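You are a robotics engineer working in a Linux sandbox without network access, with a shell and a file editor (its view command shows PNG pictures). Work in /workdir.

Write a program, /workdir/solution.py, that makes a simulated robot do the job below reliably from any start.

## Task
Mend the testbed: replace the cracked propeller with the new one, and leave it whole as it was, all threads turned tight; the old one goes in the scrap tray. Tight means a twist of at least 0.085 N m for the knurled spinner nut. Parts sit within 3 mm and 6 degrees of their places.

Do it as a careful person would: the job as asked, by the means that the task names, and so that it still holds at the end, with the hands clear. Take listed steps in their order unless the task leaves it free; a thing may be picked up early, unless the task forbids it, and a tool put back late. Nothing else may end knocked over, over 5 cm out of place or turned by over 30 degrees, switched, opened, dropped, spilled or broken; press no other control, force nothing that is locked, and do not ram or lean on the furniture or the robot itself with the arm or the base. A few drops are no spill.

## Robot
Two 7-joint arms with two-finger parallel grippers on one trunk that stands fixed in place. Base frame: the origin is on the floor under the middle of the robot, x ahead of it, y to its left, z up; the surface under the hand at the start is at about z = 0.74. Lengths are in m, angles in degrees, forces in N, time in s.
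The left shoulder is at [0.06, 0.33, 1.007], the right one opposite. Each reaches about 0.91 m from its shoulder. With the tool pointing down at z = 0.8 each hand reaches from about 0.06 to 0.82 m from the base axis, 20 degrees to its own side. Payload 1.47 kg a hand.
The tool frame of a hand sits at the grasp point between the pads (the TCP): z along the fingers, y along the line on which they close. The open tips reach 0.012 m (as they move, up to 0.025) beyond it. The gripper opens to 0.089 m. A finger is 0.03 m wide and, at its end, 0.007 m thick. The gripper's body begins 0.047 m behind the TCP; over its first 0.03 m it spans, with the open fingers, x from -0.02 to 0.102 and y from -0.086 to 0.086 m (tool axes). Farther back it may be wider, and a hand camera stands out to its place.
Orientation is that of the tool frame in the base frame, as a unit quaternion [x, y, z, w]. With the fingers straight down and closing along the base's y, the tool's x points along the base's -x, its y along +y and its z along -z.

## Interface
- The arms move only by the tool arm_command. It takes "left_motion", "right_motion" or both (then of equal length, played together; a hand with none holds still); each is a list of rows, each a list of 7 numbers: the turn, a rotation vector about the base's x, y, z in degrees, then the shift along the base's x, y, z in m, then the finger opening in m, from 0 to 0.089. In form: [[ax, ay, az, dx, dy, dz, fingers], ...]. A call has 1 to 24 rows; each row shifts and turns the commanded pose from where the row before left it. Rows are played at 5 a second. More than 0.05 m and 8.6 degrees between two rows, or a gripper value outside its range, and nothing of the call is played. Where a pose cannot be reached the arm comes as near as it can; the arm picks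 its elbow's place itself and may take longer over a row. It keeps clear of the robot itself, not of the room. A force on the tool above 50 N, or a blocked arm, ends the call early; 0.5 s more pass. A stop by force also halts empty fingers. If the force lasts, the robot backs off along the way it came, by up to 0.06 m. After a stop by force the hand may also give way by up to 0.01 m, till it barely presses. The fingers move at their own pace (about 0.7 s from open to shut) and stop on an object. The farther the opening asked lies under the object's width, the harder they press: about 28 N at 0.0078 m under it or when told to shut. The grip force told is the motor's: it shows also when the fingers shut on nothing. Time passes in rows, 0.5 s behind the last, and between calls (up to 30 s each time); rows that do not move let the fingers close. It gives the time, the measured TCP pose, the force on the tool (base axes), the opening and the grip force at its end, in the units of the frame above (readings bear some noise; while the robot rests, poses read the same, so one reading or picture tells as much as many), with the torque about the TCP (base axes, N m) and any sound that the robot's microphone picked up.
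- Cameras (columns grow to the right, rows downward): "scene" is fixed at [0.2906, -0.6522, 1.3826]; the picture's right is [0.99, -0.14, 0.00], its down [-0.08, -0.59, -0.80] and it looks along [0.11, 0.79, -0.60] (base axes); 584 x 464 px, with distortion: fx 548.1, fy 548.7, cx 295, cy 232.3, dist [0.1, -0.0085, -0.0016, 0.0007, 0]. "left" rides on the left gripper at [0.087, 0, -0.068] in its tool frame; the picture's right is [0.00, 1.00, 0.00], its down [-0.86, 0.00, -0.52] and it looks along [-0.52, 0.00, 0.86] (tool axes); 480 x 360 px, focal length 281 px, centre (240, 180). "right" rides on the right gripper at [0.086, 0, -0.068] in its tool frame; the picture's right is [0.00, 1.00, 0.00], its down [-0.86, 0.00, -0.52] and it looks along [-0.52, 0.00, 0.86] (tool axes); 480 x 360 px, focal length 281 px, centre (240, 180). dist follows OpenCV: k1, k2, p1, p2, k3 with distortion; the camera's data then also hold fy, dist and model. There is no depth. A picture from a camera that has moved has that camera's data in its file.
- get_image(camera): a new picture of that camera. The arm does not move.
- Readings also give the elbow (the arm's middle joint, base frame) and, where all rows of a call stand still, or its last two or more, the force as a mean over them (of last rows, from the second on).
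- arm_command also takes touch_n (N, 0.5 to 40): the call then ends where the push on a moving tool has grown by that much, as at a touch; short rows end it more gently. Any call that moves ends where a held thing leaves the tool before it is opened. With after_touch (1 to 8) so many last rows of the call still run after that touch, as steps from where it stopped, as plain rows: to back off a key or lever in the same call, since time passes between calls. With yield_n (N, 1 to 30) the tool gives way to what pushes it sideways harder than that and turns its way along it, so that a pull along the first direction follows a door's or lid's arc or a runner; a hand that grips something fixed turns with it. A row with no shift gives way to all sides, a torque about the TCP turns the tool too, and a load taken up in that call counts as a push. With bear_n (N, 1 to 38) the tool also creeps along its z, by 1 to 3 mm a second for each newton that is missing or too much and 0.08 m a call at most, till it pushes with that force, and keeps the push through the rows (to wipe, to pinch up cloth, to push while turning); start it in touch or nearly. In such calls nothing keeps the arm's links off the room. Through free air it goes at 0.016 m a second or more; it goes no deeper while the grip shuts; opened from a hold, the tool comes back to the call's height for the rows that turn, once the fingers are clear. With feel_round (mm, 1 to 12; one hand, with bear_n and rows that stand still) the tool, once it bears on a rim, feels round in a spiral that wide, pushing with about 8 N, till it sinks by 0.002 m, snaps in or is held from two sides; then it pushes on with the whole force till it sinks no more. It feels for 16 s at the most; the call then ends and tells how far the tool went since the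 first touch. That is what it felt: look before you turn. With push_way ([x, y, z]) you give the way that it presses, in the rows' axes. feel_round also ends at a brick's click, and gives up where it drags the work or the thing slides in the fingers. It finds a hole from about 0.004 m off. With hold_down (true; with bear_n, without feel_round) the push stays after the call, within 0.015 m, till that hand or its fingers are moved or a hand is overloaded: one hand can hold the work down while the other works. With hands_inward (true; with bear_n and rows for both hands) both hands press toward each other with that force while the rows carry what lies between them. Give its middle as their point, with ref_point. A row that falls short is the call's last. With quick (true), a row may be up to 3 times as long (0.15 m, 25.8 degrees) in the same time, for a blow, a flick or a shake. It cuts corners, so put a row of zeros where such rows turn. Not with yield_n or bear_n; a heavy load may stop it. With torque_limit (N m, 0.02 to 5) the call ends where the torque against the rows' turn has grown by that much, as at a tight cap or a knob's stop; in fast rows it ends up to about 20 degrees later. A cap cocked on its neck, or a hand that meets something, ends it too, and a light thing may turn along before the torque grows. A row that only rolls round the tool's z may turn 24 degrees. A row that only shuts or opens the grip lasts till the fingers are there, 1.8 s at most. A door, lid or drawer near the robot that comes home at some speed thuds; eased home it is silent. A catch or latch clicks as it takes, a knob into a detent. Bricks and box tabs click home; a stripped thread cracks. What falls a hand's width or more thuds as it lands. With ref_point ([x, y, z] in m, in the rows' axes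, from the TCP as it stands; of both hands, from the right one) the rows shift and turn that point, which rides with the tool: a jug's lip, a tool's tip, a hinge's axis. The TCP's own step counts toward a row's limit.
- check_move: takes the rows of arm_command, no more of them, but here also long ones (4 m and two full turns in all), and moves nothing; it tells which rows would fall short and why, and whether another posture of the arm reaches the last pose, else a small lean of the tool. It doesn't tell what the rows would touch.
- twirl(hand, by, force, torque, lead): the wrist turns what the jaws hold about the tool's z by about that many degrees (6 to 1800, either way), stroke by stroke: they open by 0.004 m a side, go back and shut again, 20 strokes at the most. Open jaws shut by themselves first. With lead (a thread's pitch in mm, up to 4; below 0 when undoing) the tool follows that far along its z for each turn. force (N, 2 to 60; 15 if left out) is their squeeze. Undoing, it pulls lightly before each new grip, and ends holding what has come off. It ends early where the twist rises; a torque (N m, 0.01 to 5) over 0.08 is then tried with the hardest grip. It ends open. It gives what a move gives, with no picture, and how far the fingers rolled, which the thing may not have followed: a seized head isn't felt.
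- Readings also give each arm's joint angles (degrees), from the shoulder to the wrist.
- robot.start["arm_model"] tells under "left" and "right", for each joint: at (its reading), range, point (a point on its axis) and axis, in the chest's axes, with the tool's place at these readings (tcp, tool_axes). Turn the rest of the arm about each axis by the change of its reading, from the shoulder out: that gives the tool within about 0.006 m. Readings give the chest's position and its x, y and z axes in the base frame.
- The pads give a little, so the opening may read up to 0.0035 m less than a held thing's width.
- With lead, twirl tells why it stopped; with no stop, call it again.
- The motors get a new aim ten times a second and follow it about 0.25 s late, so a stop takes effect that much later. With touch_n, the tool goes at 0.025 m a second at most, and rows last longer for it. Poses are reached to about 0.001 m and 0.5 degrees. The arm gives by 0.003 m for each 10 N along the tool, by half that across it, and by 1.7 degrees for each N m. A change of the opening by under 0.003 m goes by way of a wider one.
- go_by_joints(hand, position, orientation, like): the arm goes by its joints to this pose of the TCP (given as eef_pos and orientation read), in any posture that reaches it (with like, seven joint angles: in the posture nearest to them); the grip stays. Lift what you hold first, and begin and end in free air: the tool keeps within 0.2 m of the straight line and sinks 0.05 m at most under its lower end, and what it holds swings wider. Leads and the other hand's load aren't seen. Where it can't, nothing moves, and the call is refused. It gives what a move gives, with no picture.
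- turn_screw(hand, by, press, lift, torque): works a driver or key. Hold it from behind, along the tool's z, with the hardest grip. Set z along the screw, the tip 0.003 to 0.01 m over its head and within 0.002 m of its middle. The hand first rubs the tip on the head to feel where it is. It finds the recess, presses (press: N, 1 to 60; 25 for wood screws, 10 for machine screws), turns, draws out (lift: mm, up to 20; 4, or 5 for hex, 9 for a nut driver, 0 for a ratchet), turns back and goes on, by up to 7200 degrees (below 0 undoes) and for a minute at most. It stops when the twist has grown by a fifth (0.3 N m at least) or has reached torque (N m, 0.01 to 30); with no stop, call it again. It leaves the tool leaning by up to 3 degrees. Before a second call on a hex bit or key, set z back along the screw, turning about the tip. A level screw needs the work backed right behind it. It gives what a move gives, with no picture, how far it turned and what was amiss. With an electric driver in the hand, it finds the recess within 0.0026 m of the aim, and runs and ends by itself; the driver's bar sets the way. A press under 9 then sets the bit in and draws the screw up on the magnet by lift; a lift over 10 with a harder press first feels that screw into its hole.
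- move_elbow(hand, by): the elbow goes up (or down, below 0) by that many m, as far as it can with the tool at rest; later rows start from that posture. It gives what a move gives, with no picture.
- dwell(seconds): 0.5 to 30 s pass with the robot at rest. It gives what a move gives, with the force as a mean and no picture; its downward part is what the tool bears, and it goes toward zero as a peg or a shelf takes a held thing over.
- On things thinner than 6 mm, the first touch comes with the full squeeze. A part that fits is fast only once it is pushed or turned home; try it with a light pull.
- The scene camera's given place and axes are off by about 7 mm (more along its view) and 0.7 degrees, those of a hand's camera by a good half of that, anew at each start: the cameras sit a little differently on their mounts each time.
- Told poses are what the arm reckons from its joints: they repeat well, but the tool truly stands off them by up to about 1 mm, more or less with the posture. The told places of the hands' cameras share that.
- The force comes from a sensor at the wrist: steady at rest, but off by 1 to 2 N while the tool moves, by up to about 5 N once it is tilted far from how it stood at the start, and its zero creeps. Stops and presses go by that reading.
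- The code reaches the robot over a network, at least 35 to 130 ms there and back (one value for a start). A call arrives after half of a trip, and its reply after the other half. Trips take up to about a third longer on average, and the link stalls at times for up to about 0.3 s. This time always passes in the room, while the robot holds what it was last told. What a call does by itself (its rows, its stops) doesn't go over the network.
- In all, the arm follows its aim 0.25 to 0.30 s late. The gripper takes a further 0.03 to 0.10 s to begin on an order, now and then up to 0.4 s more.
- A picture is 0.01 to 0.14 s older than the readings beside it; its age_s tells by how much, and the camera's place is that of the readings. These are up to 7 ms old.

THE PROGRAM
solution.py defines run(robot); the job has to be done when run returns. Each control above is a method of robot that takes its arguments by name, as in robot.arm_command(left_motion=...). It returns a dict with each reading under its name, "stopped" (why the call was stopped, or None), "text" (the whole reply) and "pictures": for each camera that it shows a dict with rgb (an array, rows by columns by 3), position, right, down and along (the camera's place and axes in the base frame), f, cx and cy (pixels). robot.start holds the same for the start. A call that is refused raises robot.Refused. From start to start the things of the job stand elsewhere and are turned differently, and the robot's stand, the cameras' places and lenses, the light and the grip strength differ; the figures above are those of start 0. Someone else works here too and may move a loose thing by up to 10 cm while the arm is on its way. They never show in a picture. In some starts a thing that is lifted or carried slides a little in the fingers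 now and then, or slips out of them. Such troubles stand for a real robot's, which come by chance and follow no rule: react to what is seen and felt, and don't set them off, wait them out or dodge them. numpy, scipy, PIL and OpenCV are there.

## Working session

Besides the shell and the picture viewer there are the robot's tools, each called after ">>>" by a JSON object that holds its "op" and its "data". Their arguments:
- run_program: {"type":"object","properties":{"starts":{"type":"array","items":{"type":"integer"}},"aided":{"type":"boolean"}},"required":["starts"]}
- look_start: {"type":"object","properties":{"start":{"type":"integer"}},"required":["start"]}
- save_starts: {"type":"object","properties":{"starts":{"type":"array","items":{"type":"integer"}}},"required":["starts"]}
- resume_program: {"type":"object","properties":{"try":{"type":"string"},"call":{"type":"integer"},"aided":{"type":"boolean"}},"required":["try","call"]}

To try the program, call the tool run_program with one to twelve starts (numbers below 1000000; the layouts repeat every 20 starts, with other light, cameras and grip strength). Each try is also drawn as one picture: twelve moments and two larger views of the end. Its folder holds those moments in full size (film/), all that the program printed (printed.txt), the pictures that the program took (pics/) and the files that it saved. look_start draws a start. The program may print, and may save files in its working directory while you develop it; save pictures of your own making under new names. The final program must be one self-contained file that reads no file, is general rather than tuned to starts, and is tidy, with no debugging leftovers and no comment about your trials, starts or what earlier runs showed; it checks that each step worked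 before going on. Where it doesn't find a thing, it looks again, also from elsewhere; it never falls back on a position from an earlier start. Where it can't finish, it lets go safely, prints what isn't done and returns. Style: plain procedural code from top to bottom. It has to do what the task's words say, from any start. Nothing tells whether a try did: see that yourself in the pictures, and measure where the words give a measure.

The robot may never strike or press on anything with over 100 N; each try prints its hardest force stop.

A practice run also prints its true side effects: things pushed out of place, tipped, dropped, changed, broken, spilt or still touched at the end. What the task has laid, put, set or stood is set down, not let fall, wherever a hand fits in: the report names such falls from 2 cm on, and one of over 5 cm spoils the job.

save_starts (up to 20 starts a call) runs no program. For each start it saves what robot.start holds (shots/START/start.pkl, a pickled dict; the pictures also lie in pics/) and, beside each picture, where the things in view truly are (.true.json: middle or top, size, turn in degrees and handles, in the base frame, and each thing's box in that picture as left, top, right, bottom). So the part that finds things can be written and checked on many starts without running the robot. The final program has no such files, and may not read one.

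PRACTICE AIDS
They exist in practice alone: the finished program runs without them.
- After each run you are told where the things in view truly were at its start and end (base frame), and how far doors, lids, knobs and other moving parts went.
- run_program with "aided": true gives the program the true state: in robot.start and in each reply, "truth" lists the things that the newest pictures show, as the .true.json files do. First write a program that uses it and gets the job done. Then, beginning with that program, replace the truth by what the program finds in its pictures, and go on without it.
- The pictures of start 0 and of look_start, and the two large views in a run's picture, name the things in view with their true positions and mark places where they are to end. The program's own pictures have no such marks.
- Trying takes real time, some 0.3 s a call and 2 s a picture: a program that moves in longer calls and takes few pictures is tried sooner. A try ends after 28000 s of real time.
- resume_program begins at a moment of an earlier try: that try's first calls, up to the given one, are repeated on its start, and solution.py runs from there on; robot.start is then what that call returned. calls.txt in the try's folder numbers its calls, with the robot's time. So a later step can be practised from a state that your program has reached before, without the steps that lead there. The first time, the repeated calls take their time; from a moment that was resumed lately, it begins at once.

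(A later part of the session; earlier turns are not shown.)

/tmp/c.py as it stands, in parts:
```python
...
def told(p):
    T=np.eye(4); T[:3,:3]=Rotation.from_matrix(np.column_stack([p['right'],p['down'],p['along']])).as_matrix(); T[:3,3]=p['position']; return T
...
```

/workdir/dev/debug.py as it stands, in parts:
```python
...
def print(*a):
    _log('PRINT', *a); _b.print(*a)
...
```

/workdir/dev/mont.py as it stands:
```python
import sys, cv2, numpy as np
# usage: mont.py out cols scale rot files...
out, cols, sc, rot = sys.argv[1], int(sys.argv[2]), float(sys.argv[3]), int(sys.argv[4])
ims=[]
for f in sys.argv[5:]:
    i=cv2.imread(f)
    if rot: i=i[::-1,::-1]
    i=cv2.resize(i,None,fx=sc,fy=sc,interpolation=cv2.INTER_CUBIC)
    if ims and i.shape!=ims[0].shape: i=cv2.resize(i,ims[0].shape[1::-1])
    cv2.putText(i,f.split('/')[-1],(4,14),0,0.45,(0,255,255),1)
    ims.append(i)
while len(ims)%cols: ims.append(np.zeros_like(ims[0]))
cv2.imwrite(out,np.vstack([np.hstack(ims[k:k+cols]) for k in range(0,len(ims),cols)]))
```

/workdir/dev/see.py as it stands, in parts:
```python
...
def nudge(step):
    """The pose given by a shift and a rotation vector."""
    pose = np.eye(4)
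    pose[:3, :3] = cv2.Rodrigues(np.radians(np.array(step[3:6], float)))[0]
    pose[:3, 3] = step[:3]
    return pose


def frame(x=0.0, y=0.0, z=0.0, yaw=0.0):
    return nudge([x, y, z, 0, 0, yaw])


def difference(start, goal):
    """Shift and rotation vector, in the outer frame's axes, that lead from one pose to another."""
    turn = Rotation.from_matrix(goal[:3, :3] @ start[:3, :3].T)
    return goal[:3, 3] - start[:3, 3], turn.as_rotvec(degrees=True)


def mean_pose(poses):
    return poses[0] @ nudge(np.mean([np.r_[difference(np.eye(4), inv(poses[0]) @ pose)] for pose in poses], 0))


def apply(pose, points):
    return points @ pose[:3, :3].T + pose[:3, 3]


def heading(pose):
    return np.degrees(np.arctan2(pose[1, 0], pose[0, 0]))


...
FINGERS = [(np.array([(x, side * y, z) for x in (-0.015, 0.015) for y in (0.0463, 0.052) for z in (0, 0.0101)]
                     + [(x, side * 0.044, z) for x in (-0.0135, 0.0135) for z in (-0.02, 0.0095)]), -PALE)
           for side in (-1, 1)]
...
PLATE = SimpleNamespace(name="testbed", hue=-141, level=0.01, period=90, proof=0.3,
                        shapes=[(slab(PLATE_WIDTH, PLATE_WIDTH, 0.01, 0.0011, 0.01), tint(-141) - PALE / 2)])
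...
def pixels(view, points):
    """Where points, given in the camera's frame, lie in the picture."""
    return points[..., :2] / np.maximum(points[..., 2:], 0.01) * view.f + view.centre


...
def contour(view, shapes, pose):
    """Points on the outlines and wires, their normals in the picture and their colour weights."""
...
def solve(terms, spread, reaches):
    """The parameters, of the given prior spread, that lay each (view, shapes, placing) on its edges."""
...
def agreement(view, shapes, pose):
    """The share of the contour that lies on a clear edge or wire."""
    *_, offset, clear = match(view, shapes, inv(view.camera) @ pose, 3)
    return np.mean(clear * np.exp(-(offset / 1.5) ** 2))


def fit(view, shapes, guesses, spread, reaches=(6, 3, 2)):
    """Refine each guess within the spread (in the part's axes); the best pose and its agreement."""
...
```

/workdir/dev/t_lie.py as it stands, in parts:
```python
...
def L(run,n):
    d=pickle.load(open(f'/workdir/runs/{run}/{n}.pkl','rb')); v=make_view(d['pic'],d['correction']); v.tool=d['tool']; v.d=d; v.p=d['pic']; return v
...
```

```bash
cd /workdir/dev; sed -n 335,402p act.py; cat debug.py; cat t_lie.py; cat build.py
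```

```text
    if part in (TRAY, GUARD):
        yaw = facing(arm, heading(pose), part.period)
        return pose @ frame(yaw=yaw - heading(pose)) if tilt(pose) > 6 else frame(*pose[:3, 3], yaw)
    if part.period == ROUND and mounted(arm, pose):
        return frame(*pose[:3, 3], arm.side * 90)
    ways = []
    if part.period == ROUND:
        middle = frame(*pose[:3, 3])
        if lying(pose):
            ways.append((footing(part, pose), 0))
            middle = ways[0][0] @ frame(x=part.toppled[0, 3] - part.level)
        for yaw, offset in product(range(0, 360, 15), (0, -0.008, 0.008)):
            askew = 0 if not lying(pose) else 0.005 if yaw % 180 == 0 else 0.0065
            ways.append((middle @ frame(yaw=yaw) @ frame(x=offset), askew + abs(offset) / 3))
    else:
        blades = (-1, 1) if tilt(pose) > 25 else (0,) if mounted(arm, pose) else (0, -1, 1)
        for yaw, blade in product((0, 180), blades):
            x, y, z = apply(pose, np.array([blade * BLADE_GRIP, 0, part.level]))
            level = frame(x, y, max(z - part.level * (1 + abs(blade)), TABLE - 0.001), heading(pose) + yaw)
            ways.append((level, 7e-5 * abs(roll(pressed(pose, blade)))))
    return max(ways, key=merit)[0]


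def hover(arm, part, pose):
    """The tool's pose from which a part is best seen; a propeller on its side is seen from across."""
    if part in (OLD, NEW) and lying(pose):
        return frame(*pose[:3, 3], facing(arm, heading(pose) + 90, 180)) @ frame(z=0.11) @ DOWN
    return approach(arm, part, pose) @ (frame(x=-0.03, z=0.16) if part is TRAY else frame(z=part.grip + 0.035)) @ DOWN


def search(arm, part, first):
    """Look over the table from one station after another."""
    stations = [(0.08, 0.08, 90), (0.08, -0.12, 90), (0.14, 0.02, 20), (0.14, 0.18, 20), (0.08, -0.02, 200),
                (0.08, -0.3, 90)]
    for back, aside, turn in stations[first:] + stations[:first]:
        station = arm.scene.bed @ frame(-back, arm.side * aside, 0.22, arm.side * turn)
        pose = find(arm, look_from(arm, station @ DOWN), part, at_height(station, TABLE), 0.3)
        if pose is not None:
            return pose
    raise Mishap(f"the {part.name} was not found")


def locate(arm, part):
    """Hover over a part, or else search for it, till it is seen where it was seen before; its pose."""
    places = arm.scene.places
    if part is WASHER:
        places.setdefault(part.name, seat(arm, part))
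    for tries in range(6):
        last = pose = None
        if part.name in places:
            if part.period == ROUND:
                make_room(arm, part)
            travel(arm, hover(arm, part, places[part.name]))
            last = places.pop(part.name)
            pose = find(arm, look(arm), part, last, 0.12)
        pose = places[part.name] = search(arm, part, tries) if pose is None else pose
        if last is not None and apart(last, pose) < 0.009 and abs(tilt(last) - tilt(pose)) < 20:
            if abs(wrap(heading(last) - heading(pose), part.period)) < 20:
                return pose
    raise Mishap(f"the {part.name} could not be made out")


def in_hand(view, part, hold):
    """A part's pose in the tool's frame, allowing for a slide from the given one, and its agreement."""
    if part.period == ROUND:
        slides, spread = [frame(z=z) for z in (0, -0.004, 0.004)], [0, 0, 0.003, 0, 0, 0]
    else:


# ================================================================ DEBUG TAIL
import pickle as _pickle, builtins as _b, time as _time, traceback as _tb
np.set_printoptions(suppress=True, precision=1, linewidth=200)
_S = {'n': 0, 'truth': {}, 'clock': 0}
_NAME = {'guard': 'wire guard', 'nut': 'knurled spinner nut', 'washer': 'thick washer'}
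def _log(*a):
    with open('out.txt', 'a') as f: _b.print('%6.1f' % _S['clock'], *a, file=f)
def print(*a):
    _log('PRINT', *a); _b.print(*a)
class _Rec:
    def __init__(self, robot): self.robot = robot; self.start = robot.start; self.Refused = robot.Refused
    def __getattr__(self, name):
        def call(**kw):
            r = getattr(self.robot, name)(**kw); _S['n'] += 1
            _S['clock'] = r.get('clock', _S['clock'])
            _S['truth'] = {**_S['truth'], **{t['name']: t for t in r.get('truth', [])}}
            h = kw.get('hand') or ('left' if 'left_motion' in kw else 'right')
            extra = [l.replace("the force on the tool changed by as much as was asked; the commanded pose now lies on the row's line, as far along as the tool got", 'touch') for l in r.get('text', '').split('\n') if l and not l.startswith(('left_', 'right_', 'chest', 'clock', 'left joints', 'right joints'))]
            if name == 'check_move': _log('   check', extra)
            elif extra and name != 'get_image':
                _log('   #%d' % _S['n'], name, r[h + '_eef_pos'], 'w', r[h + '_grip_width'], 'F', r[h + '_ft_force'], [e[:170] for e in extra], [round(a) for a in r[h + '_joint angles']] if name == 'twirl' else '')
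            if name == 'get_image': _S['pic'] = r['pictures'][kw['camera']]
            return r
        return call
def _true(part):
    t = _S['truth'].get(_NAME.get(part.name, part.name))
    return t and frame(*t['centre'][:2], t['foot_top_z'][0], t['yaw'])
_HALF = {'guard': 0.041, 'nut': 0.011, 'washer': 0.004, 'scrap tray': 0.011}
def _p(pose, part=None):
    if pose is None: return 'None'
    s = '(%.4f %.4f %.4f y%.1f t%.1f)' % (*pose[:3, 3], heading(pose), tilt(pose))
    T = part and _true(part)
    t = part and _S['truth'].get(_NAME.get(part.name, part.name))
    if T is not None: s += ' err %s y%.1f' % (((pose @ frame(z=_HALF.get(part.name, 0.0045)))[:3, 3] - t['centre']) * 1000, wrap(heading(pose) - heading(T), part.period))
    if t and t['tilt'] > 3: s += ' TRUE t%s' % t['tilt']
    return s
_fit = fit
def fit(*a, **k):
    r = _fit(*a, **k); _S['share'] = r[1]; return r
_look = look
def look(arm):
    v = _look(arm); n = 'v%03d' % _S['n']; _S['view'] = n
    _pickle.dump(dict(pic=_S['pic'], correction=arm.correction, tool=v.tool, bed=arm.scene.bed, hold=arm.hold, held=arm.held and arm.held.name, hand=arm.name, truth=_S['truth']), open(n + '.pkl', 'wb'))
    cv2.imwrite(n + '.png', _S['pic']['rgb'][..., ::-1])
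    return v
_find = find
def find(arm, view, part, *a):
    t = _time.process_time(); r = _find(arm, view, part, *a)
    _S['share'] = 0 if r is None else agreement(view, part.shapes, r)
    _log('   find', _S['view'], part.name, _p(r, part), 'q %.2f' % _S['share'], '%.1fs' % (_time.process_time() - t)); return r
_find_axis = find_axis
def find_axis(arm, view):
    _find_axis(arm, view); _log('   axis', _S['view'], _p(arm.scene.bed), 'q %.2f' % _S['share'])
_in_hand = in_hand
def in_hand(view, part, hold):
    r = _in_hand(view, part, hold); d, a = difference(hold, r[0])
    _log('   hand', _S['view'], part.name, 'd', d * 1000, a, 'q %.2f' % r[1], _p(view.tool @ r[0], part)); return r
def _trace(name):
    f = globals()[name]
    def g(arm, *a):
        _log('#%d' % _S['n'], name, arm.name, *[getattr(x, 'name', '') for x in a])
        r = f(arm, *a)
        if name in ('find_testbed', 'reachable'): _log('   ->', _p(r))
        if name == 'free_spots': _log('   ->', (inv(arm.scene.bed) @ r[0])[:2, 3] * 1000, len(r), np.min([(inv(arm.scene.bed) @ q)[:2, 3] for q in r], 0) * 1000, np.max([(inv(arm.scene.bed) @ q)[:2, 3] for q in r], 0) * 1000)
        if name in ('sits', 'in_tray'): _log('   ->', r)
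        if name == 'calibrate': _log('   ->', _p(arm.scene.bed), np.r_[difference(np.eye(4), arm.correction)] * [1000, 1000, 1000, 1, 1, 1])
        return r
    globals()[name] = g
for _n in 'find_testbed calibrate free_spots search grasp set_down insert reachable screw_on recover let_go withdraw give_up'.split(): _trace(_n)
_run = run
def run(robot):
    try: _run(_Rec(robot))
    except Exception:
        _log(_tb.format_exc()); raise
_approach = approach
def approach(arm, part, pose):
    r = _approach(arm, part, pose)
    if part not in (TRAY, GUARD) and not mounted(arm, pose):
        key = (round(heading(r)), round(clearance(arm, part, r @ frame(z=part.grip) @ DOWN) * 1000), round(apart(r, pose @ frame(z=part.level)) * 1000))
        if key != _S.get('way') and (key[0] != 90 or key[1] < 8): _log('   way yaw %d room %d off %d' % key)
        _S['way'] = key
    return r
_move = move
def move(arm, goal, *a, **k):
    try: return _move(arm, goal, *a, **k)
    except Mishap as e:
        if 'get there' in str(e):
            d, t = difference(measured(arm), goal); _log('   miss', d * 1000, t, 'F', arm.reading[arm.name + '_ft_force'], 'goal', _p(goal @ DOWN), [round(x) for x in arm.reading[arm.name + '_joint angles']])
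        raise
_refine_fallen = refine_fallen
_grasp2 = grasp
def grasp(arm, part):
    _grasp2(arm, part)
    if arm.widths is PINCHED: _log('   PINCH w', arm.reading[arm.name + '_grip_width'], _p(arm.aim @ arm.hold, part), 'hold', arm.hold[:3, 3] * 1000)
from tw import *
import act
from act import *
def L(run,n):
    d=pickle.load(open(f'/workdir/runs/{run}/{n}.pkl','rb')); v=make_view(d['pic'],d['correction']); v.tool=d['tool']; v.d=d; v.p=d['pic']; return v
def A(v): return SimpleNamespace(scene=SimpleNamespace(bed=v.d['bed'],blades=-90,places={}),side=1,held=None,tries=0)
if __name__=='__main__':
  for run,n in [('019_start4','v068'),('019_start4','v072'),('019_start4','v077'),('019_start4','v086'),('019_start2','v069'),('019_start2','v216'),('019_start0','v193'),('019_start17','v104')]:
    v=L(run,n); a=A(v); t=time.time(); P=act.find(a,v,NUT,at_height(v.tool@DOWN,TABLE),.3)
    T=v.d['truth']['knurled spinner nut']
    print(n,T['centre'],T['tilt'],'->',(P@frame(z=.011))[:3,3]*1000,P[:3,2],'%.2f'%agreement(v,NUT.shapes,P),'%.1fs'%(time.time()-t), 'approach',heading(approach(a,NUT,P)),approach(a,NUT,P)[:3,3]*1000)
    P2,q=refine_small(a,v,NUT,P); print('     again',(P2@frame(z=.011))[:3,3]*1000,P2[:3,2],q)
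import sys
D='/workdir/dev/'
s=open(D+'see.py').read().rstrip('\n')+'\n\n\n'+open(D+'act.py').read().split('\n',1)[1]
if len(sys.argv)>1:
    s+=open(D+'debug.py').read()
    for f in sys.argv[2:]: s+=open(D+f).read()
open('/workdir/solution.py','w').write(s)
print(len(s.split('\n')),'lines; longest',max(map(len,s.split('\n'))))
```

```bash
cd /workdir; python3 dev/mont.py m.png 2 1 0 runs/036_start104/v004.png runs/036_start104/v007.png runs/036_start104/v010.png runs/036_start104/v013.png; cat runs/036_start104/printed.txt | tail -30
```

```text
Mishap: the left camera could not be calibrated
Mishap: the left camera could not be calibrated
Mishap: the left camera could not be calibrated
Mishap: the left camera could not be calibrated
Mishap: the left camera could not be calibrated
Mishap: the left camera could not be calibrated
Mishap: the left camera could not be calibrated
Mishap: the left camera could not be calibrated
Mishap: the left camera could not be calibrated
Mishap: the left camera could not be calibrated
Stopped: a step failed again and again. Not done: take off guard, nut and washer; lay the cracked propeller in the tray; fit the new propeller, the washer and the nut; fit the guard.
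```

View /workdir/m.png

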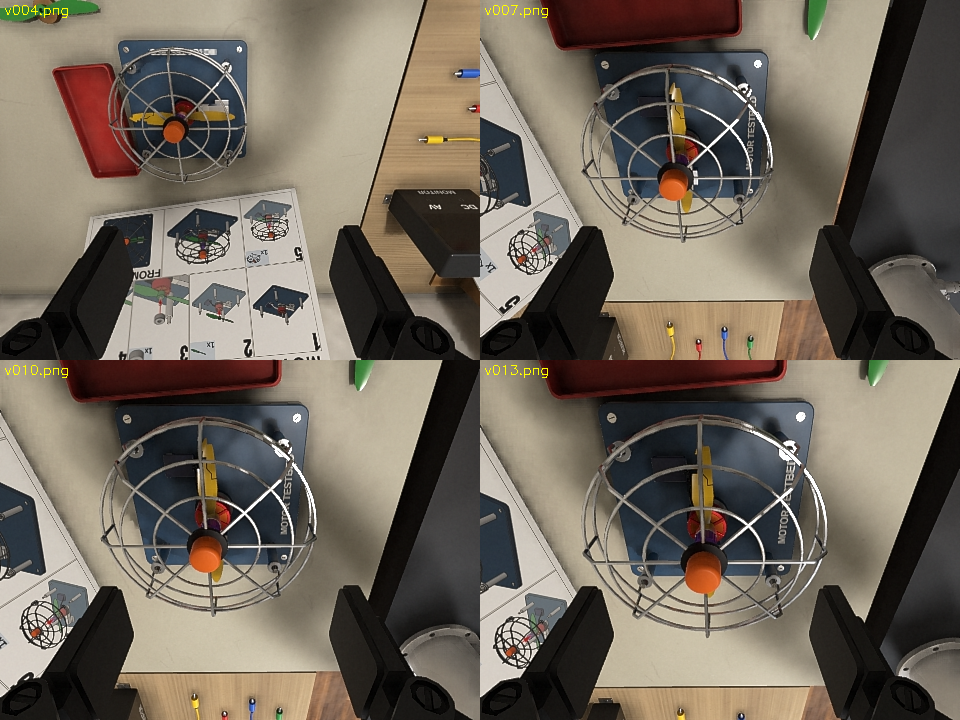

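```bash
cd /workdir/dev; cat tw.py | head -60; cat > t_cal.py <<'E'
from t_lie import *
import sys
def draw(v,shapes,pose,img,col):
    pts,_,_=contour(v,shapes,inv(v.camera)@pose)
    for p in pixels(v,apply(inv(v.camera)@pose,pts)): cv2.circle(img,tuple(np.rint(p*2).astype(int)),1,col,-1)
def cal(run,names,show=False):
    views=[L(run,n) for n in names]; bed=views[0].d['bed']
    mount = mean_pose([inv(view.tool) @ view.told for view in views])
    def fingers(start):
        return [(view, FINGERS, lambda step: inv(mount @ start @ nudge(step))) for view in views]
    def plate(view):
        return view, PLATE.shapes, lambda step: inv(view.told @ rough @ nudge(step)) @ bed @ frame(*step[6:])
    rough = nudge(solve(fingers(np.eye(4)), [0.005, 0.005, 0.008, 0, 0, 0], (20, 20, 12, 6, 3)))
    views[0].camera = views[0].told @ rough
    print('rough',rough[:3,3]*1000, agreement(views[0], FINGERS, views[0].told @ inv(mount)))
    bed, q = fit(views[0], PLATE.shapes, [bed], [0.01, 0.01, 0, 0, 0, 5], (12, 8, 4)); print(bed[:3,3],heading(bed),q)
    step = solve(fingers(rough) + [plate(view) for view in views],
                 [0.003] * 3 + [0.4] * 3 + [0.005, 0.005, 0.0002, 2], (6, 4, 3, 2, 2))
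    correction, bed = rough @ nudge(step), bed @ frame(*step[6:])
    ims=[]
    for v in views:
        v.camera = v.told @ correction
        print(np.r_[difference(np.eye(4),correction)]*[1000,1000,1000,1,1,1],bed[:3,3],agreement(v, PLATE.shapes, bed), agreement(v, FINGERS, v.told @ inv(mount)))
        img=cv2.resize(v.p['rgb'][...,::-1],None,fx=2,fy=2); draw(v,PLATE.shapes,bed,img,(0,255,255)); draw(v,FINGERS,v.told@inv(mount),img,(0,255,0)); ims.append(img)
    cv2.imwrite('/workdir/m.png',np.hstack(ims[:2]))
    print(views[0].d['truth'].keys())
if __name__=='__main__': cal('036_start104',['v007','v010','v013'])
E
python3 t_cal.py
```

```text
import sys,time; sys.path.insert(0,'/workdir/dev')
from dv import load,STARTS,show,grid,pickle,glob
from see import *
np.set_printoptions(suppress=True,linewidth=200,precision=2)
MOUNT=pickle.load(open('/workdir/dev/mount.pkl','rb')); CAL=pickle.load(open('/workdir/dev/cal1.pkl','rb'))
def V(s,n,h=None,cal=True):
    p=load(s,n); h=h or ('right' if n.startswith(('r_','old','new')) else 'left')
    v=make_view(p,CAL[s,h] if cal else np.eye(4)); v.p=p; v.tool=v.told@inv(MOUNT[s,h]); return v
NAME={'guard':'wire guard','nut':'knurled spinner nut','washer':'thick washer'}
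def true(v,part):
    if part is PLATE:
        return None
    t=v.p['truth'][NAME.get(part.name,part.name)]; c=t['centre']
    return frame(c[0],c[1],t['foot_top_z'][0],t['yaw'])
def axis(s):
    c=np.array(load(s,'r_survey')['truth']['wire guard']['centre'])*[1,1,0]
    c=np.round((c-[.013,0,0])/.05)*.05+[.013,0,0]
    return frame(c[0],c[1],TABLE)
def err(P,T,period):
    d,r=difference(T,P); return np.r_[d*1000,wrap(heading(P)-heading(T),period) if period else 0,tilt(P)]
def draw(v,shapes,pose,**kw):
    pts,n,flat,off,clear=match(v,shapes,inv(v.camera)@pose,2)
    return show(v.p,[((flat+n*off[:,None])[clear>.3],(0,255,255)),(flat,(0,0,255))],**kw)
rough [0.17 2.56 5.12] 0.1647705612208283
[0.41 0.05 0.74] 3.8813131493734083 0.45314565572547044
[ 2.86  3.78  5.26  0.46 -1.37  0.09] [0.42 0.05 0.74] 0.4583607529003361 0.1815561417200453
[ 2.86  3.78  5.26  0.46 -1.37  0.09] [0.42 0.05 0.74] 0.44048581293462896 0.21202930927401237
[ 2.86  3.78  5.26  0.46 -1.37  0.09] [0.42 0.05 0.74] 0.4292137365031868 0.23672239160084374
dict_keys(['new propeller', 'thick washer', 'wire guard', 'knurled spinner nut', 'cracked propeller', 'scrap', 'teal mailer left inner wall', 'motor carton', 'scrap tray', 'propeller block', 'testbed leaflet'])
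```

View /workdir/m.png

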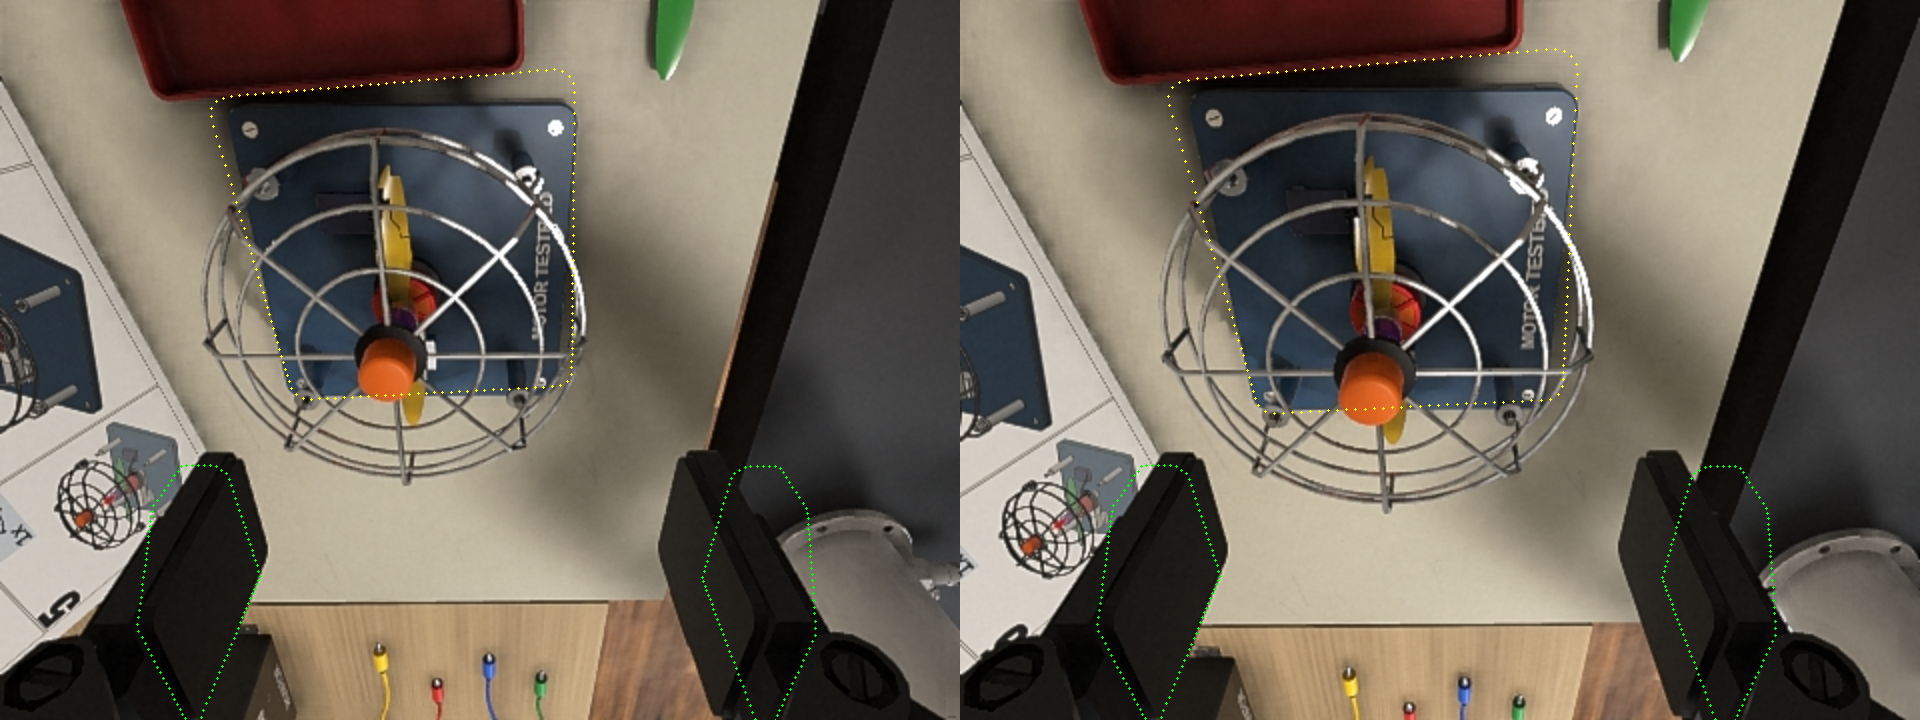

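```bash
cd /workdir; grep -h -A1 " calibrate " runs/0{2[0-9],3[0-9]}_*/out.txt | grep -- "-> (" | awk '{$1="";print}' | sed 's/.*\[//; s/\]//' | sort -u | python3 -c "
import sys,numpy as np
a=np.array([[float(x) for x in l.split()] for l in sys.stdin]); np.set_printoptions(precision=2,suppress=True)
print(len(a)); print(a.mean(0),a.std(0),np.abs(a).max(0)); print(np.sort(np.linalg.norm(a[:,:3],axis=1))[::4])"; ls shots | head -30; grep -v "#[0-9]* arm_command\|axis" runs/036_start115/out.txt | cut -c1-190 | sed -n 1,140p
```

```text
137
[ 0.13 -0.13  0.48 -0.01 -0.01  0.02] [1.78 2.55 4.36 0.24 0.22 0.24] [ 5.8  5.1 13.6  0.6  0.8  0.5]
[ 1.36  1.55  1.83  2.04  2.44  2.64  2.73  2.97  3.18  3.72  3.85  3.94
  4.    4.09  4.11  4.14  4.23  4.3   4.39  4.69  5.3   5.49  5.6   5.89
  5.99  6.09  6.12  6.25  7.17  7.32  7.51  7.93  9.05  9.45 14.29]
0
1
10
11
12
13
14
15
16
17
18
19
2
3
4
5
6
7
8
9
   0.0 #0 withdraw right
   4.2 #1 find_testbed left
   6.2    -> (0.4664 0.1478 0.7400 y0.0 t0.0)
   6.2 #4 calibrate left
  15.4    -> (0.4631 0.1501 0.7400 y0.4 t0.0) [ 0.   0.1 -6.1 -0.3  0.2 -0.3]
  15.4 #13 search left cracked propeller 
  18.4    find v016 cracked propeller (0.4628 0.1521 0.8020 y89.8 t0.1) err [-0.2  2.1  0.5] y-0.2 q 0.47 3.1s
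  18.4 #16 free_spots left guard
  25.8    -> [ 20. 215.] 2189 [-102.1  193.7] [122.2 240.8]
  25.8 #19 grasp left guard
  31.4    find v023 guard (0.4631 0.1499 0.7944 y0.3 t0.4) err [0.3 0.1 2.4] y0.3 q 0.68 0.8s
  37.2    hand v027 guard d [-0.1 -0.1  0.4] [ 0.1 -0.2 -0.2] q 0.56 (0.4630 0.1498 0.7942 y90.4 t0.4) err [ 0.3 -0.1  2.2] y0.4
  41.0 #29 set_down left 
  51.2    hand v034 guard d [ 0.2 -0.2  0.2] [0.7 0.1 0. ] q 0.52 (0.4823 0.3645 0.7689 y90.1 t0.9) err [ 0.7 -0.4  1.9] y0.1
  60.5    find v041 guard (0.4823 0.3643 0.7421 y0.2 t0.5) err [ 0.1 -0.3  2.1] y0.2 q 0.64 0.8s
  60.5 #41 grasp left nut
  68.2    find v046 nut (0.4633 0.1504 0.8190 y90.2 t0.0) err [0.3 0.4 0. ] y0.2 q 0.55 0.1s
  73.0    hand v050 nut d [ 0.   0.  -2.7] [ 0.  0. -0.] q 0.30 (0.4634 0.1501 0.8216 y90.1 t0.2) err [0.4 0.1 2.6] y0.1
 147.2    #52 twirl [0.4635, 0.1505, 0.8483] w 0.0281 F [0.0, -0.3, -0.1] ['fingers rolled: -1000.0', 'strokes: 7'] [29, 4, -5, 133, 1, 42, 153]
 218.0    #54 twirl [0.4636, 0.1507, 0.8509] w 0.0261 F [-0.7, -0.4, -0.6] ['fingers rolled: -900.0', 'strokes: 6'] [21, 4, 3, 134, 0, 42, 154]
 248.2    #56 twirl [0.4634, 0.1506, 0.8575] w 0.0168 F [-0.9, -0.3, -0.4] ['fingers rolled: -360.0', 'strokes: 3', 'stopped: it has come off its thread and is still held'] [20, 3, 4, 133, 0
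 250.1 #57 free_spots left nut
 258.4    -> [-141.   49.] 880 [-181.  -19.] [-139.1   77. ]
 258.4 #62 set_down left 
 271.7    find v071 nut (0.3222 0.2014 0.7400 y90.2 t0.0) err [1.2 1.4 0. ] y0.2 q 0.89 0.1s
 271.7 #71 grasp left washer
 279.7    find v076 washer (0.4637 0.1518 0.8110 y90.4 t0.0) err [0.7 1.8 0. ] y0.4 q 0.53 0.0s
 284.4    hand v080 washer d [ 0.   0.  -0.5] [-0.  0. -0.] q 0.70 (0.4638 0.1520 0.8116 y90.2 t0.4) err [0.8 1.9 0.6] y0.2
 287.8 #82 free_spots left washer
 292.9    -> [-149.3    1.1] 268 [-177.4  -23. ] [-139.4   11.2]
 292.9 #86 set_down left 
 306.6    find v095 washer (0.3143 0.1509 0.7400 y90.4 t0.0) err [1.3 0.9 0. ] y0.4 q 0.96 0.1s
 306.6 #95 withdraw left
 312.7 #97 calibrate right
 324.2    -> (0.4626 0.1509 0.7400 y-0.0 t0.0) [ 1.8 -2.1 -2.7  0.1 -0.2  0.2]
 324.2 #106 search right new propeller 
 327.6    find v109 new propeller (0.3938 -0.0898 0.7519 y106.6 t0.2) err [-0.2  0.2  0.4] y-0.4 q 0.91 2.2s
 327.6    way yaw -73 room 33 off 0
 340.0    find v114 new propeller (0.3942 -0.0902 0.7518 y106.7 t0.2) err [ 0.2 -0.2  0.3] y-0.3 q 0.86 1.4s
 340.0 #114 search right scrap tray 
 347.5    find v118 scrap tray (0.4981 -0.0796 0.7396 y90.2 t0.2) err [ 0.1  0.4 -0.4] y0.2 q 0.75 0.4s
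 353.4    find v122 scrap tray (0.4982 -0.0787 0.7402 y90.0 t0.6) err [0.2 1.5 0.2] y-0.0 q 0.97 0.2s
 353.4 #122 grasp right cracked propeller
 361.1    find v127 cracked propeller (0.4630 0.1501 0.8022 y-84.8 t0.4) err [0.  0.1 0.7] y0.2 q 0.85 1.5s
 367.5    hand v131 cracked propeller d [0.4 0.2 0.2] [-0.4 -0.3 -0.2] q 0.81 (0.4628 0.1500 0.8020 y-84.9 t0.9) err [-0.2  0.   0.5] y0.1
 377.3    find v137 scrap tray (0.4980 -0.0788 0.7401 y90.0 t0.1) err [-0.   1.2  0.1] y-0.0 q 0.83 0.2s
 377.3 #137 set_down right 
 384.9    hand v141 cracked propeller d [0.2 0.  0.3] [-0.2 -0.7  0.2] q 0.65 (0.4983 -0.0790 0.7732 y-90.4 t1.0) err [ 0.2  0.1 -0.3] y-0.4
 391.4    way yaw -90 room 11 off 0
 393.6    find v148 cracked propeller (0.4977 -0.0794 0.7431 y-90.1 t0.3) err [ 0.7 -0.4 -0.4] y-0.1 q 0.80 1.7s
 401.6    find v153 scrap tray (0.4982 -0.0788 0.7401 y90.0 t0.5) err [0.2 1.3 0.1] y0.0 q 0.83 0.2s
 401.6 #153 insert right new propeller
 401.6 #153 grasp right new propeller
 401.6    way yaw -73 room 8 off 0
 410.9    find v158 new propeller (0.3940 -0.0900 0.7517 y106.7 t0.3) err [-0.   0.   0.2] y-0.3 q 0.84 1.5s
 417.2    hand v162 new propeller d [ 0.  -0.1  0.3] [-0.1  0.1  0.2] q 0.73 (0.3942 -0.0901 0.7521 y-73.3 t0.3) err [ 0.2 -0.1  0.6] y-0.3
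 428.4    hand v168 new propeller d [ 0.2  0.1 -0. ] [-0.2  0.4 -0.4] q 0.72 (0.4634 0.1521 0.8441 y-90.3 t0.6) err [0.4 0.  0.6] y-0.3
 432.1    hand v172 new propeller d [ 0.  0. -0.] [-0.3  0.   0. ] q 0.72 (0.4633 0.1513 0.8317 y-90.8 t0.4) err [0.3 0.3 0.2] y0.2
 442.2    find v178 new propeller (0.4629 0.1508 0.8025 y-90.8 t0.4) err [-0.1 -0.2  1. ] y0.2 q 0.87 1.9s
 442.2 #178 withdraw right
 450.0 #180 insert left washer
 450.0 #180 grasp left washer
 461.4    find v185 washer (0.3146 0.1511 0.7400 y90.4 t0.0) err [1.6 1.1 0. ] y0.4 q 0.96 0.2s
 466.2    hand v189 washer d [ 0.  -0.  -0.4] [ 0.  0. -0.] q 0.90 (0.3146 0.1512 0.7404 y90.3 t0.2) err [1.6 1.2 0.4] y0.3
 477.1    hand v195 washer d [ 0.   0.  -0.5] [-0.  0. -0.] q 0.75 (0.4626 0.1510 0.8432 y90.2 t0.2) err [0.6 2.  1.2] y0.2
 480.6    hand v199 washer d [ 0.  -0.  -0.4] [0. 0. 0.] q 0.76 (0.4633 0.1516 0.8316 y90.3 t0.3) err [1.3 1.6 0.6] y0.3
 488.5    find v205 washer (0.4632 0.1522 0.8110 y90.3 t0.0) err [0.2 2.2 0. ] y0.3 q 0.62 0.1s
 488.5 #205 screw_on left
 488.5 #205 insert left nut
 488.5 #205 grasp left nut
 499.2    find v210 nut (0.3217 0.2012 0.7400 y90.2 t0.0) err [0.7 1.2 0. ] y0.2 q 0.83 0.2s
 504.9    hand v214 nut d [ 0.  -0.   0.4] [-0. -0. -0.] q 0.68 (0.3221 0.2017 0.7398 y90.2 t0.1) err [ 1.1  1.7 -0.2] y0.2
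 514.6    hand v220 nut d [0.  0.  0.5] [-0. -0.  0.] q 0.28 (0.4631 0.1525 0.8426 y90.1 t0.1) err [1.1 2.5 0.6] y0.1
 518.2    hand v224 nut d [-0.  -0.   0.2] [-0.  0. -0.] q 0.26 (0.4639 0.1521 0.8309 y90.7 t0.1) err [0.8 2.1 0.9] y-0.3
 549.3    #228 twirl [0.4639, 0.1505, 0.852] w 0.0261 F [-1.0, 0.0, -0.6] ['fingers rolled: 360.0', 'strokes: 4'] [14, 5, 10, 132, -2, 44, -65]
 551.9    find v231 nut (0.4638 0.1519 0.8244 y90.3 t0.0) err [0.8 1.9 1.4] y0.3 q 0.59 0.1s
 625.3    #234 twirl [0.4637, 0.1505, 0.8459] w 0.0261 F [-0.9, 0.1, -0.8] ['fingers rolled: 931.0', 'strokes: 8'] [8, 5, 16, 133, -3, 42, -94]
 690.2    #236 twirl [0.4636, 0.1503, 0.8461] w 0.0261 F [-0.6, -0.1, -0.6] ['fingers rolled: 814.0', 'strokes: 7', 'stopped: the twist at the wrist rose to the torque asked for'] [14, 5, 10
 698.4    find v241 nut (0.4633 0.1523 0.8190 y90.3 t0.0) err [0.3 2.3 0. ] y0.3 q 0.45 0.1s
 702.3    find v245 new propeller None q 0.00 2.6s
 702.3 #245 search left new propeller 
 709.1    find v249 new propeller None q 0.00 2.5s
 714.8    find v252 new propeller (0.4643 0.1532 0.8022 y49.1 t0.5) err [1.3 3.1 0.7] y0.1 q 0.72 3.1s
 725.1    find v256 new propeller (0.4644 0.1514 0.8039 y48.9 t1.0) err [1.4 1.3 2.4] y-0.1 q 0.65 2.7s
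 725.1 #256 grasp left nut
 734.6    find v261 nut (0.4633 0.1525 0.8190 y90.4 t0.0) err [0.3 2.5 0. ] y0.4 q 0.40 0.1s
 739.6    hand v265 nut d [ 0.  0. -1.] [ 0. -0.  0.] q 0.29 (0.4632 0.1524 0.8196 y90.1 t0.1) err [0.3 2.4 0.6] y0.1
 811.2    #267 twirl [0.4642, 0.1502, 0.8483] w 0.0261 F [-0.9, 0.1, -0.3] ['fingers rolled: -941.0', 'strokes: 7'] [21, 5, 3, 133, 0, 42, 153]
 882.6    #269 twirl [0.4636, 0.1505, 0.8513] w 0.0261 F [-0.6, -0.6, -0.8] ['fingers rolled: -900.0', 'strokes: 6'] [19, 4, 5, 133, 0, 42, 154]
 913.2    #271 twirl [0.4636, 0.1504, 0.8568] w 0.0168 F [-0.7, -0.9, -0.6] ['fingers rolled: -360.0', 'strokes: 3', 'stopped: it has come off its thread and is still held'] [19, 4, 5, 132, 
 915.1 #272 free_spots left nut
 923.8    -> [-141.   49.] 867 [-179.1  -23. ] [-138.9   73. ]
 923.8 #277 set_down left 
 935.0    way yaw 75 room 12 off 0
 945.6    find v288 nut (0.3223 0.2024 0.7400 y90.4 t0.0) err [1.3 1.4 0. ] y0.4 q 0.87 0.2s
 945.6 #288 grasp left washer
 953.7    find v293 washer (0.4633 0.1522 0.8110 y90.4 t0.0) err [0.3 2.2 0. ] y0.4 q 0.60 0.1s
 958.4    hand v297 washer d [ 0.   0.  -1.1] [ 0. -0.  0.] q 0.61 (0.4635 0.1520 0.8117 y90.2 t0.1) err [0.5 2.1 0.7] y0.2
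 961.6 #299 free_spots left washer
 966.7    -> [-149.3    1.1] 257 [-175.5  -23. ] [-139.3   11.2]
 966.7 #303 set_down left 
 978.2    way yaw 75 room 11 off 0
 988.8    find v314 washer (0.3141 0.1526 0.7400 y90.4 t0.0) err [1.1 1.6 0. ] y0.4 q 0.96 0.1s
 988.8 #314 withdraw left
 994.2 #316 insert right new propeller
 994.2 #316 grasp right new propeller
1003.4    find v320 new propeller (0.4629 0.1508 0.8020 y50.8 t0.4) err [-0.1  0.8  0.5] y-0.2 q 0.89 1.7s
1010.5    hand v324 new propeller d [1.  0.7 0.5] [-0.4  0.1  0.1] q 0.83 (0.4631 0.1507 0.8022 y-129.2 t1.0) err [0.1 0.7 0.6] y-0.2
1018.7    hand v330 new propeller d [ 0.6 -0.   0.3] [-0.1 -0.  -1. ] q 0.72 (0.4623 0.1512 0.8415 y-89.7 t0.1) err [0.3 0.2 0. ] y0.3
1022.4    hand v334 new propeller d [ 0.   0.  -0.1] [-0.2  0.1  0.1] q 0.72 (0.4625 0.1504 0.8312 y-90.5 t0.3) err [ 0.5  0.4 -0.3] y0.5
1033.4    find v341 new propeller (0.4634 0.1505 0.8024 y-90.7 t0.4) err [ 0.4 -0.5  0.9] y0.3 q 0.86 1.9s
1033.4 #341 withdraw right
1041.1 #343 insert left washer
1041.1 #343 grasp left washer
1051.9    find v348 washer (0.3137 0.1525 0.7400 y90.4 t0.0) err [0.7 1.5 0. ] y0.4 q 0.97 0.2s
1056.9    hand v352 washer d [ 0.   0.  -0.8] [0. 0. 0.] q 0.74 (0.3135 0.1522 0.7407 y90.4 t0.1) err [0.5 1.3 0.7] y0.4
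1066.3    hand v358 washer d [-0.  -0.  -0.9] [0. 0. 0.] q 0.77 (0.4629 0.1509 0.8440 y89.9 t0.1) err [0.9 0.9 2. ] y-0.1
1069.8    hand v362 washer d [ 0.   0.  -0.8] [-0. -0.  0.] q 0.75 (0.4636 0.1506 0.8323 y89.9 t0.1) err [0.6 0.6 1.3] y-0.1
1077.7    find v368 washer (0.4634 0.1523 0.8110 y90.4 t0.0) err [0.4 2.3 0. ] y0.4 q 0.45 0.1s
1077.7 #368 screw_on left
1077.7 #368 insert left nut
1077.7 #368 grasp left nut
1087.5    find v373 nut (0.3218 0.2023 0.7400 y90.4 t0.0) err [0.8 1.3 0. ] y0.4 q 0.83 0.1s
1092.4    hand v377 nut d [ 0.  -0.  -0.6] [-0. -0.  0.] q 0.66 (0.3217 0.2020 0.7406 y90.5 t0.0) err [0.7 1.  0.6] y-0.5
1102.0    hand v383 nut d [-0.   0.  -0.6] [-0.  0. -0.] q 0.27 (0.4637 0.1529 0.8435 y90.0 t0.1) err [0.7 0.9 1.5] y-0.0
1105.5    hand v387 nut d [ 0.   0.  -0.9] [-0. -0. -0.] q 0.24 (0.4631 0.1520 0.8316 y90.0 t0.1) err [1.1 1.  1.6] y-0.0
1136.5    #391 twirl [0.4637, 0.1505, 0.8518] w 0.0261 F [-1.0, -0.9, -0.6] ['fingers rolled: 360.0', 'strokes: 4'] [14, 4, 10, 132, -2, 43, -65]
1139.2    find v394 nut (0.4639 0.1520 0.8244 y90.4 t0.0) err [0.9 2.  1.4] y0.4 q 0.59 0.1s
1202.2    #397 twirl [0.4639, 0.1507, 0.8465] w 0.0261 F [-0.7, -0.7, -0.6] ['fingers rolled: 990.0', 'strokes: 7'] [5, 5, 19, 132, -3, 43, -154]
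1267.2    #399 twirl [0.464, 0.1504, 0.8466] w 0.0261 F [-0.6, -0.7, -0.6] ['fingers rolled: 812.0', 'strokes: 7', 'stopped: the twist at the wrist rose to the torque asked for'] [11, 6, 13,
1273.9    find v404 nut (0.4636 0.1522 0.8190 y90.4 t0.0) err [0.6 2.2 0. ] y0.4 q 0.45 0.1s
1277.9    find v408 new propeller (0.4641 0.1511 0.8035 y89.6 t0.7) err [1.1 0.1 2. ] y0.6 q 0.66 2.7s
1277.9 #408 insert left guard
1277.9 #408 grasp left guard
1288.1    find v413 guard (0.4826 0.3657 0.7427 y0.3 t0.3) err [0.4 0.8 2.7] y0.3 q 0.65 0.8s
1293.6    hand v417 guard d [-0.2 -0.1  0.3] [-0.1 -0.5 -0.1] q 0.52 (0.4826 0.3657 0.7428 y90.3 t0.2) err [0.4 0.7 2.8] y0.3
1304.8    hand v423 guard d [-0.4  0.3  0.3] [-0.6 -0.6 -0. ] q 0.53 (0.4635 0.1523 0.8429 y90.3 t0.8) err [0.8 0.8 2.9] y0.3
1309.8    hand v427 guard d [-0.   0.   0.1] [-0.1 -0.1 -0. ] q 0.57 (0.4634 0.1528 0.8073 y90.4 t0.3) err [0.5 0.7 2.3] y0.4
1319.3    hand v432 guard d [-0.8  1.6 -0.3] [-1.3 -0.7  0. ] q 0.56 (0.4640 0.1506 0.7944 y90.4 t0.3) err [0.2 0.5 2.4] y0.4
1323.5    find v436 guard (0.4643 0.1507 0.7944 y0.3 t0.3) err [0.4 0.6 2.4] y0.3 q 0.67 1.0s
```

>>> {"op": "save_starts", "data": {"starts": [104,200,201,202,203,204,205,206,207,208,209,210,211,212,213,214,215,216,217,218]}}

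```text
shots/104: start.pkl, pics/000_scene.true.json, pics/000_right.true.json, pics/000_left.true.json
shots/200: start.pkl, pics/000_scene.true.json, pics/000_right.true.json, pics/000_left.true.json
shots/201: start.pkl, pics/000_scene.true.json, pics/000_right.true.json, pics/000_left.true.json
shots/202: start.pkl, pics/000_scene.true.json, pics/000_right.true.json, pics/000_left.true.json
shots/203: start.pkl, pics/000_scene.true.json, pics/000_right.true.json, pics/000_left.true.json
shots/204: start.pkl, pics/000_scene.true.json, pics/000_right.true.json, pics/000_left.true.json
shots/205: start.pkl, pics/000_scene.true.json, pics/000_right.true.json, pics/000_left.true.json
shots/206: start.pkl, pics/000_scene.true.json, pics/000_right.true.json, pics/000_left.true.json
shots/207: start.pkl, pics/000_scene.true.json, pics/000_right.true.json, pics/000_left.true.json
shots/208: start.pkl, pics/000_scene.true.json, pics/000_right.true.json, pics/000_left.true.json
shots/209: start.pkl, pics/000_scene.true.json, pics/000_right.true.json, pics/000_left.true.json
shots/210: start.pkl, pics/000_scene.true.json, pics/000_right.true.json, pics/000_left.true.json
shots/211: start.pkl, pics/000_scene.true.json, pics/000_right.true.json, pics/000_left.true.json
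shots/212: start.pkl, pics/000_scene.true.json, pics/000_right.true.json, pics/000_left.true.json
shots/213: start.pkl, pics/000_scene.true.json, pics/000_right.true.json, pics/000_left.true.json
shots/214: start.pkl, pics/000_scene.true.json, pics/000_right.true.json, pics/000_left.true.json
shots/215: start.pkl, pics/000_scene.true.json, pics/000_right.true.json, pics/000_left.true.json
shots/216: start.pkl, pics/000_scene.true.json, pics/000_right.true.json, pics/000_left.true.json
shots/217: start.pkl, pics/000_scene.true.json, pics/000_right.true.json, pics/000_left.true.json
shots/218: start.pkl, pics/000_scene.true.json, pics/000_right.true.json, pics/000_left.true.json
```

```bash
cd /workdir; awk '/#205 screw_on/,/#245 search/' runs/036_start115/out.txt | cut -c1-260; R=runs/036_start115; python3 dev/mont.py m.png 3 1 0 $R/v195.png $R/v205.png $R/v224.png $R/v231.png $R/v241.png $R/v404.png
```

```text
 488.5 #205 screw_on left
 488.5 #205 insert left nut
 488.5 #205 grasp left nut
 499.2    find v210 nut (0.3217 0.2012 0.7400 y90.2 t0.0) err [0.7 1.2 0. ] y0.2 q 0.83 0.2s
 504.9    hand v214 nut d [ 0.  -0.   0.4] [-0. -0. -0.] q 0.68 (0.3221 0.2017 0.7398 y90.2 t0.1) err [ 1.1  1.7 -0.2] y0.2
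 514.6    axis v220 (0.4636 0.1522 0.7400 y0.4 t0.0) q 0.33
 514.6    hand v220 nut d [0.  0.  0.5] [-0. -0.  0.] q 0.28 (0.4631 0.1525 0.8426 y90.1 t0.1) err [1.1 2.5 0.6] y0.1
 518.2    axis v224 (0.4636 0.1522 0.7400 y0.4 t0.0) q 0.27
 518.2    hand v224 nut d [-0.  -0.   0.2] [-0.  0. -0.] q 0.26 (0.4639 0.1521 0.8309 y90.7 t0.1) err [0.8 2.1 0.9] y-0.3
 521.1    #226 arm_command [0.4637, 0.1523, 0.8531] w 0.0168 F [-0.9, 0.0, -0.7] ['stopped in row 6 (left hand): touch'] 
 522.4    #227 arm_command [0.4637, 0.1523, 0.8531] w 0.0168 F [-1.0, 0.1, -1.4] ['stopped in row 3 (left hand): touch'] 
 549.3    #228 twirl [0.4639, 0.1505, 0.852] w 0.0261 F [-1.0, 0.0, -0.6] ['fingers rolled: 360.0', 'strokes: 4'] [14, 5, 10, 132, -2, 44, -65]
 551.9    axis v231 (0.4637 0.1521 0.7400 y0.3 t0.0) q 0.42
 551.9    find v231 nut (0.4638 0.1519 0.8244 y90.3 t0.0) err [0.8 1.9 1.4] y0.3 q 0.59 0.1s
 625.3    #234 twirl [0.4637, 0.1505, 0.8459] w 0.0261 F [-0.9, 0.1, -0.8] ['fingers rolled: 931.0', 'strokes: 8'] [8, 5, 16, 133, -3, 42, -94]
 690.2    #236 twirl [0.4636, 0.1503, 0.8461] w 0.0261 F [-0.6, -0.1, -0.6] ['fingers rolled: 814.0', 'strokes: 7', 'stopped: the twist at the wrist rose to the torque asked for'] [14, 5, 10, 132, -2, 43, 25]
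 698.4    axis v241 (0.4633 0.1523 0.7400 y0.3 t0.0) q 0.39
 698.4    find v241 nut (0.4633 0.1523 0.8190 y90.3 t0.0) err [0.3 2.3 0. ] y0.3 q 0.45 0.1s
 702.3    axis v245 (0.4635 0.1524 0.7400 y0.4 t0.0) q 0.30
 702.3    find v245 new propeller None q 0.00 2.6s
 702.3 #245 search left new propeller 
```

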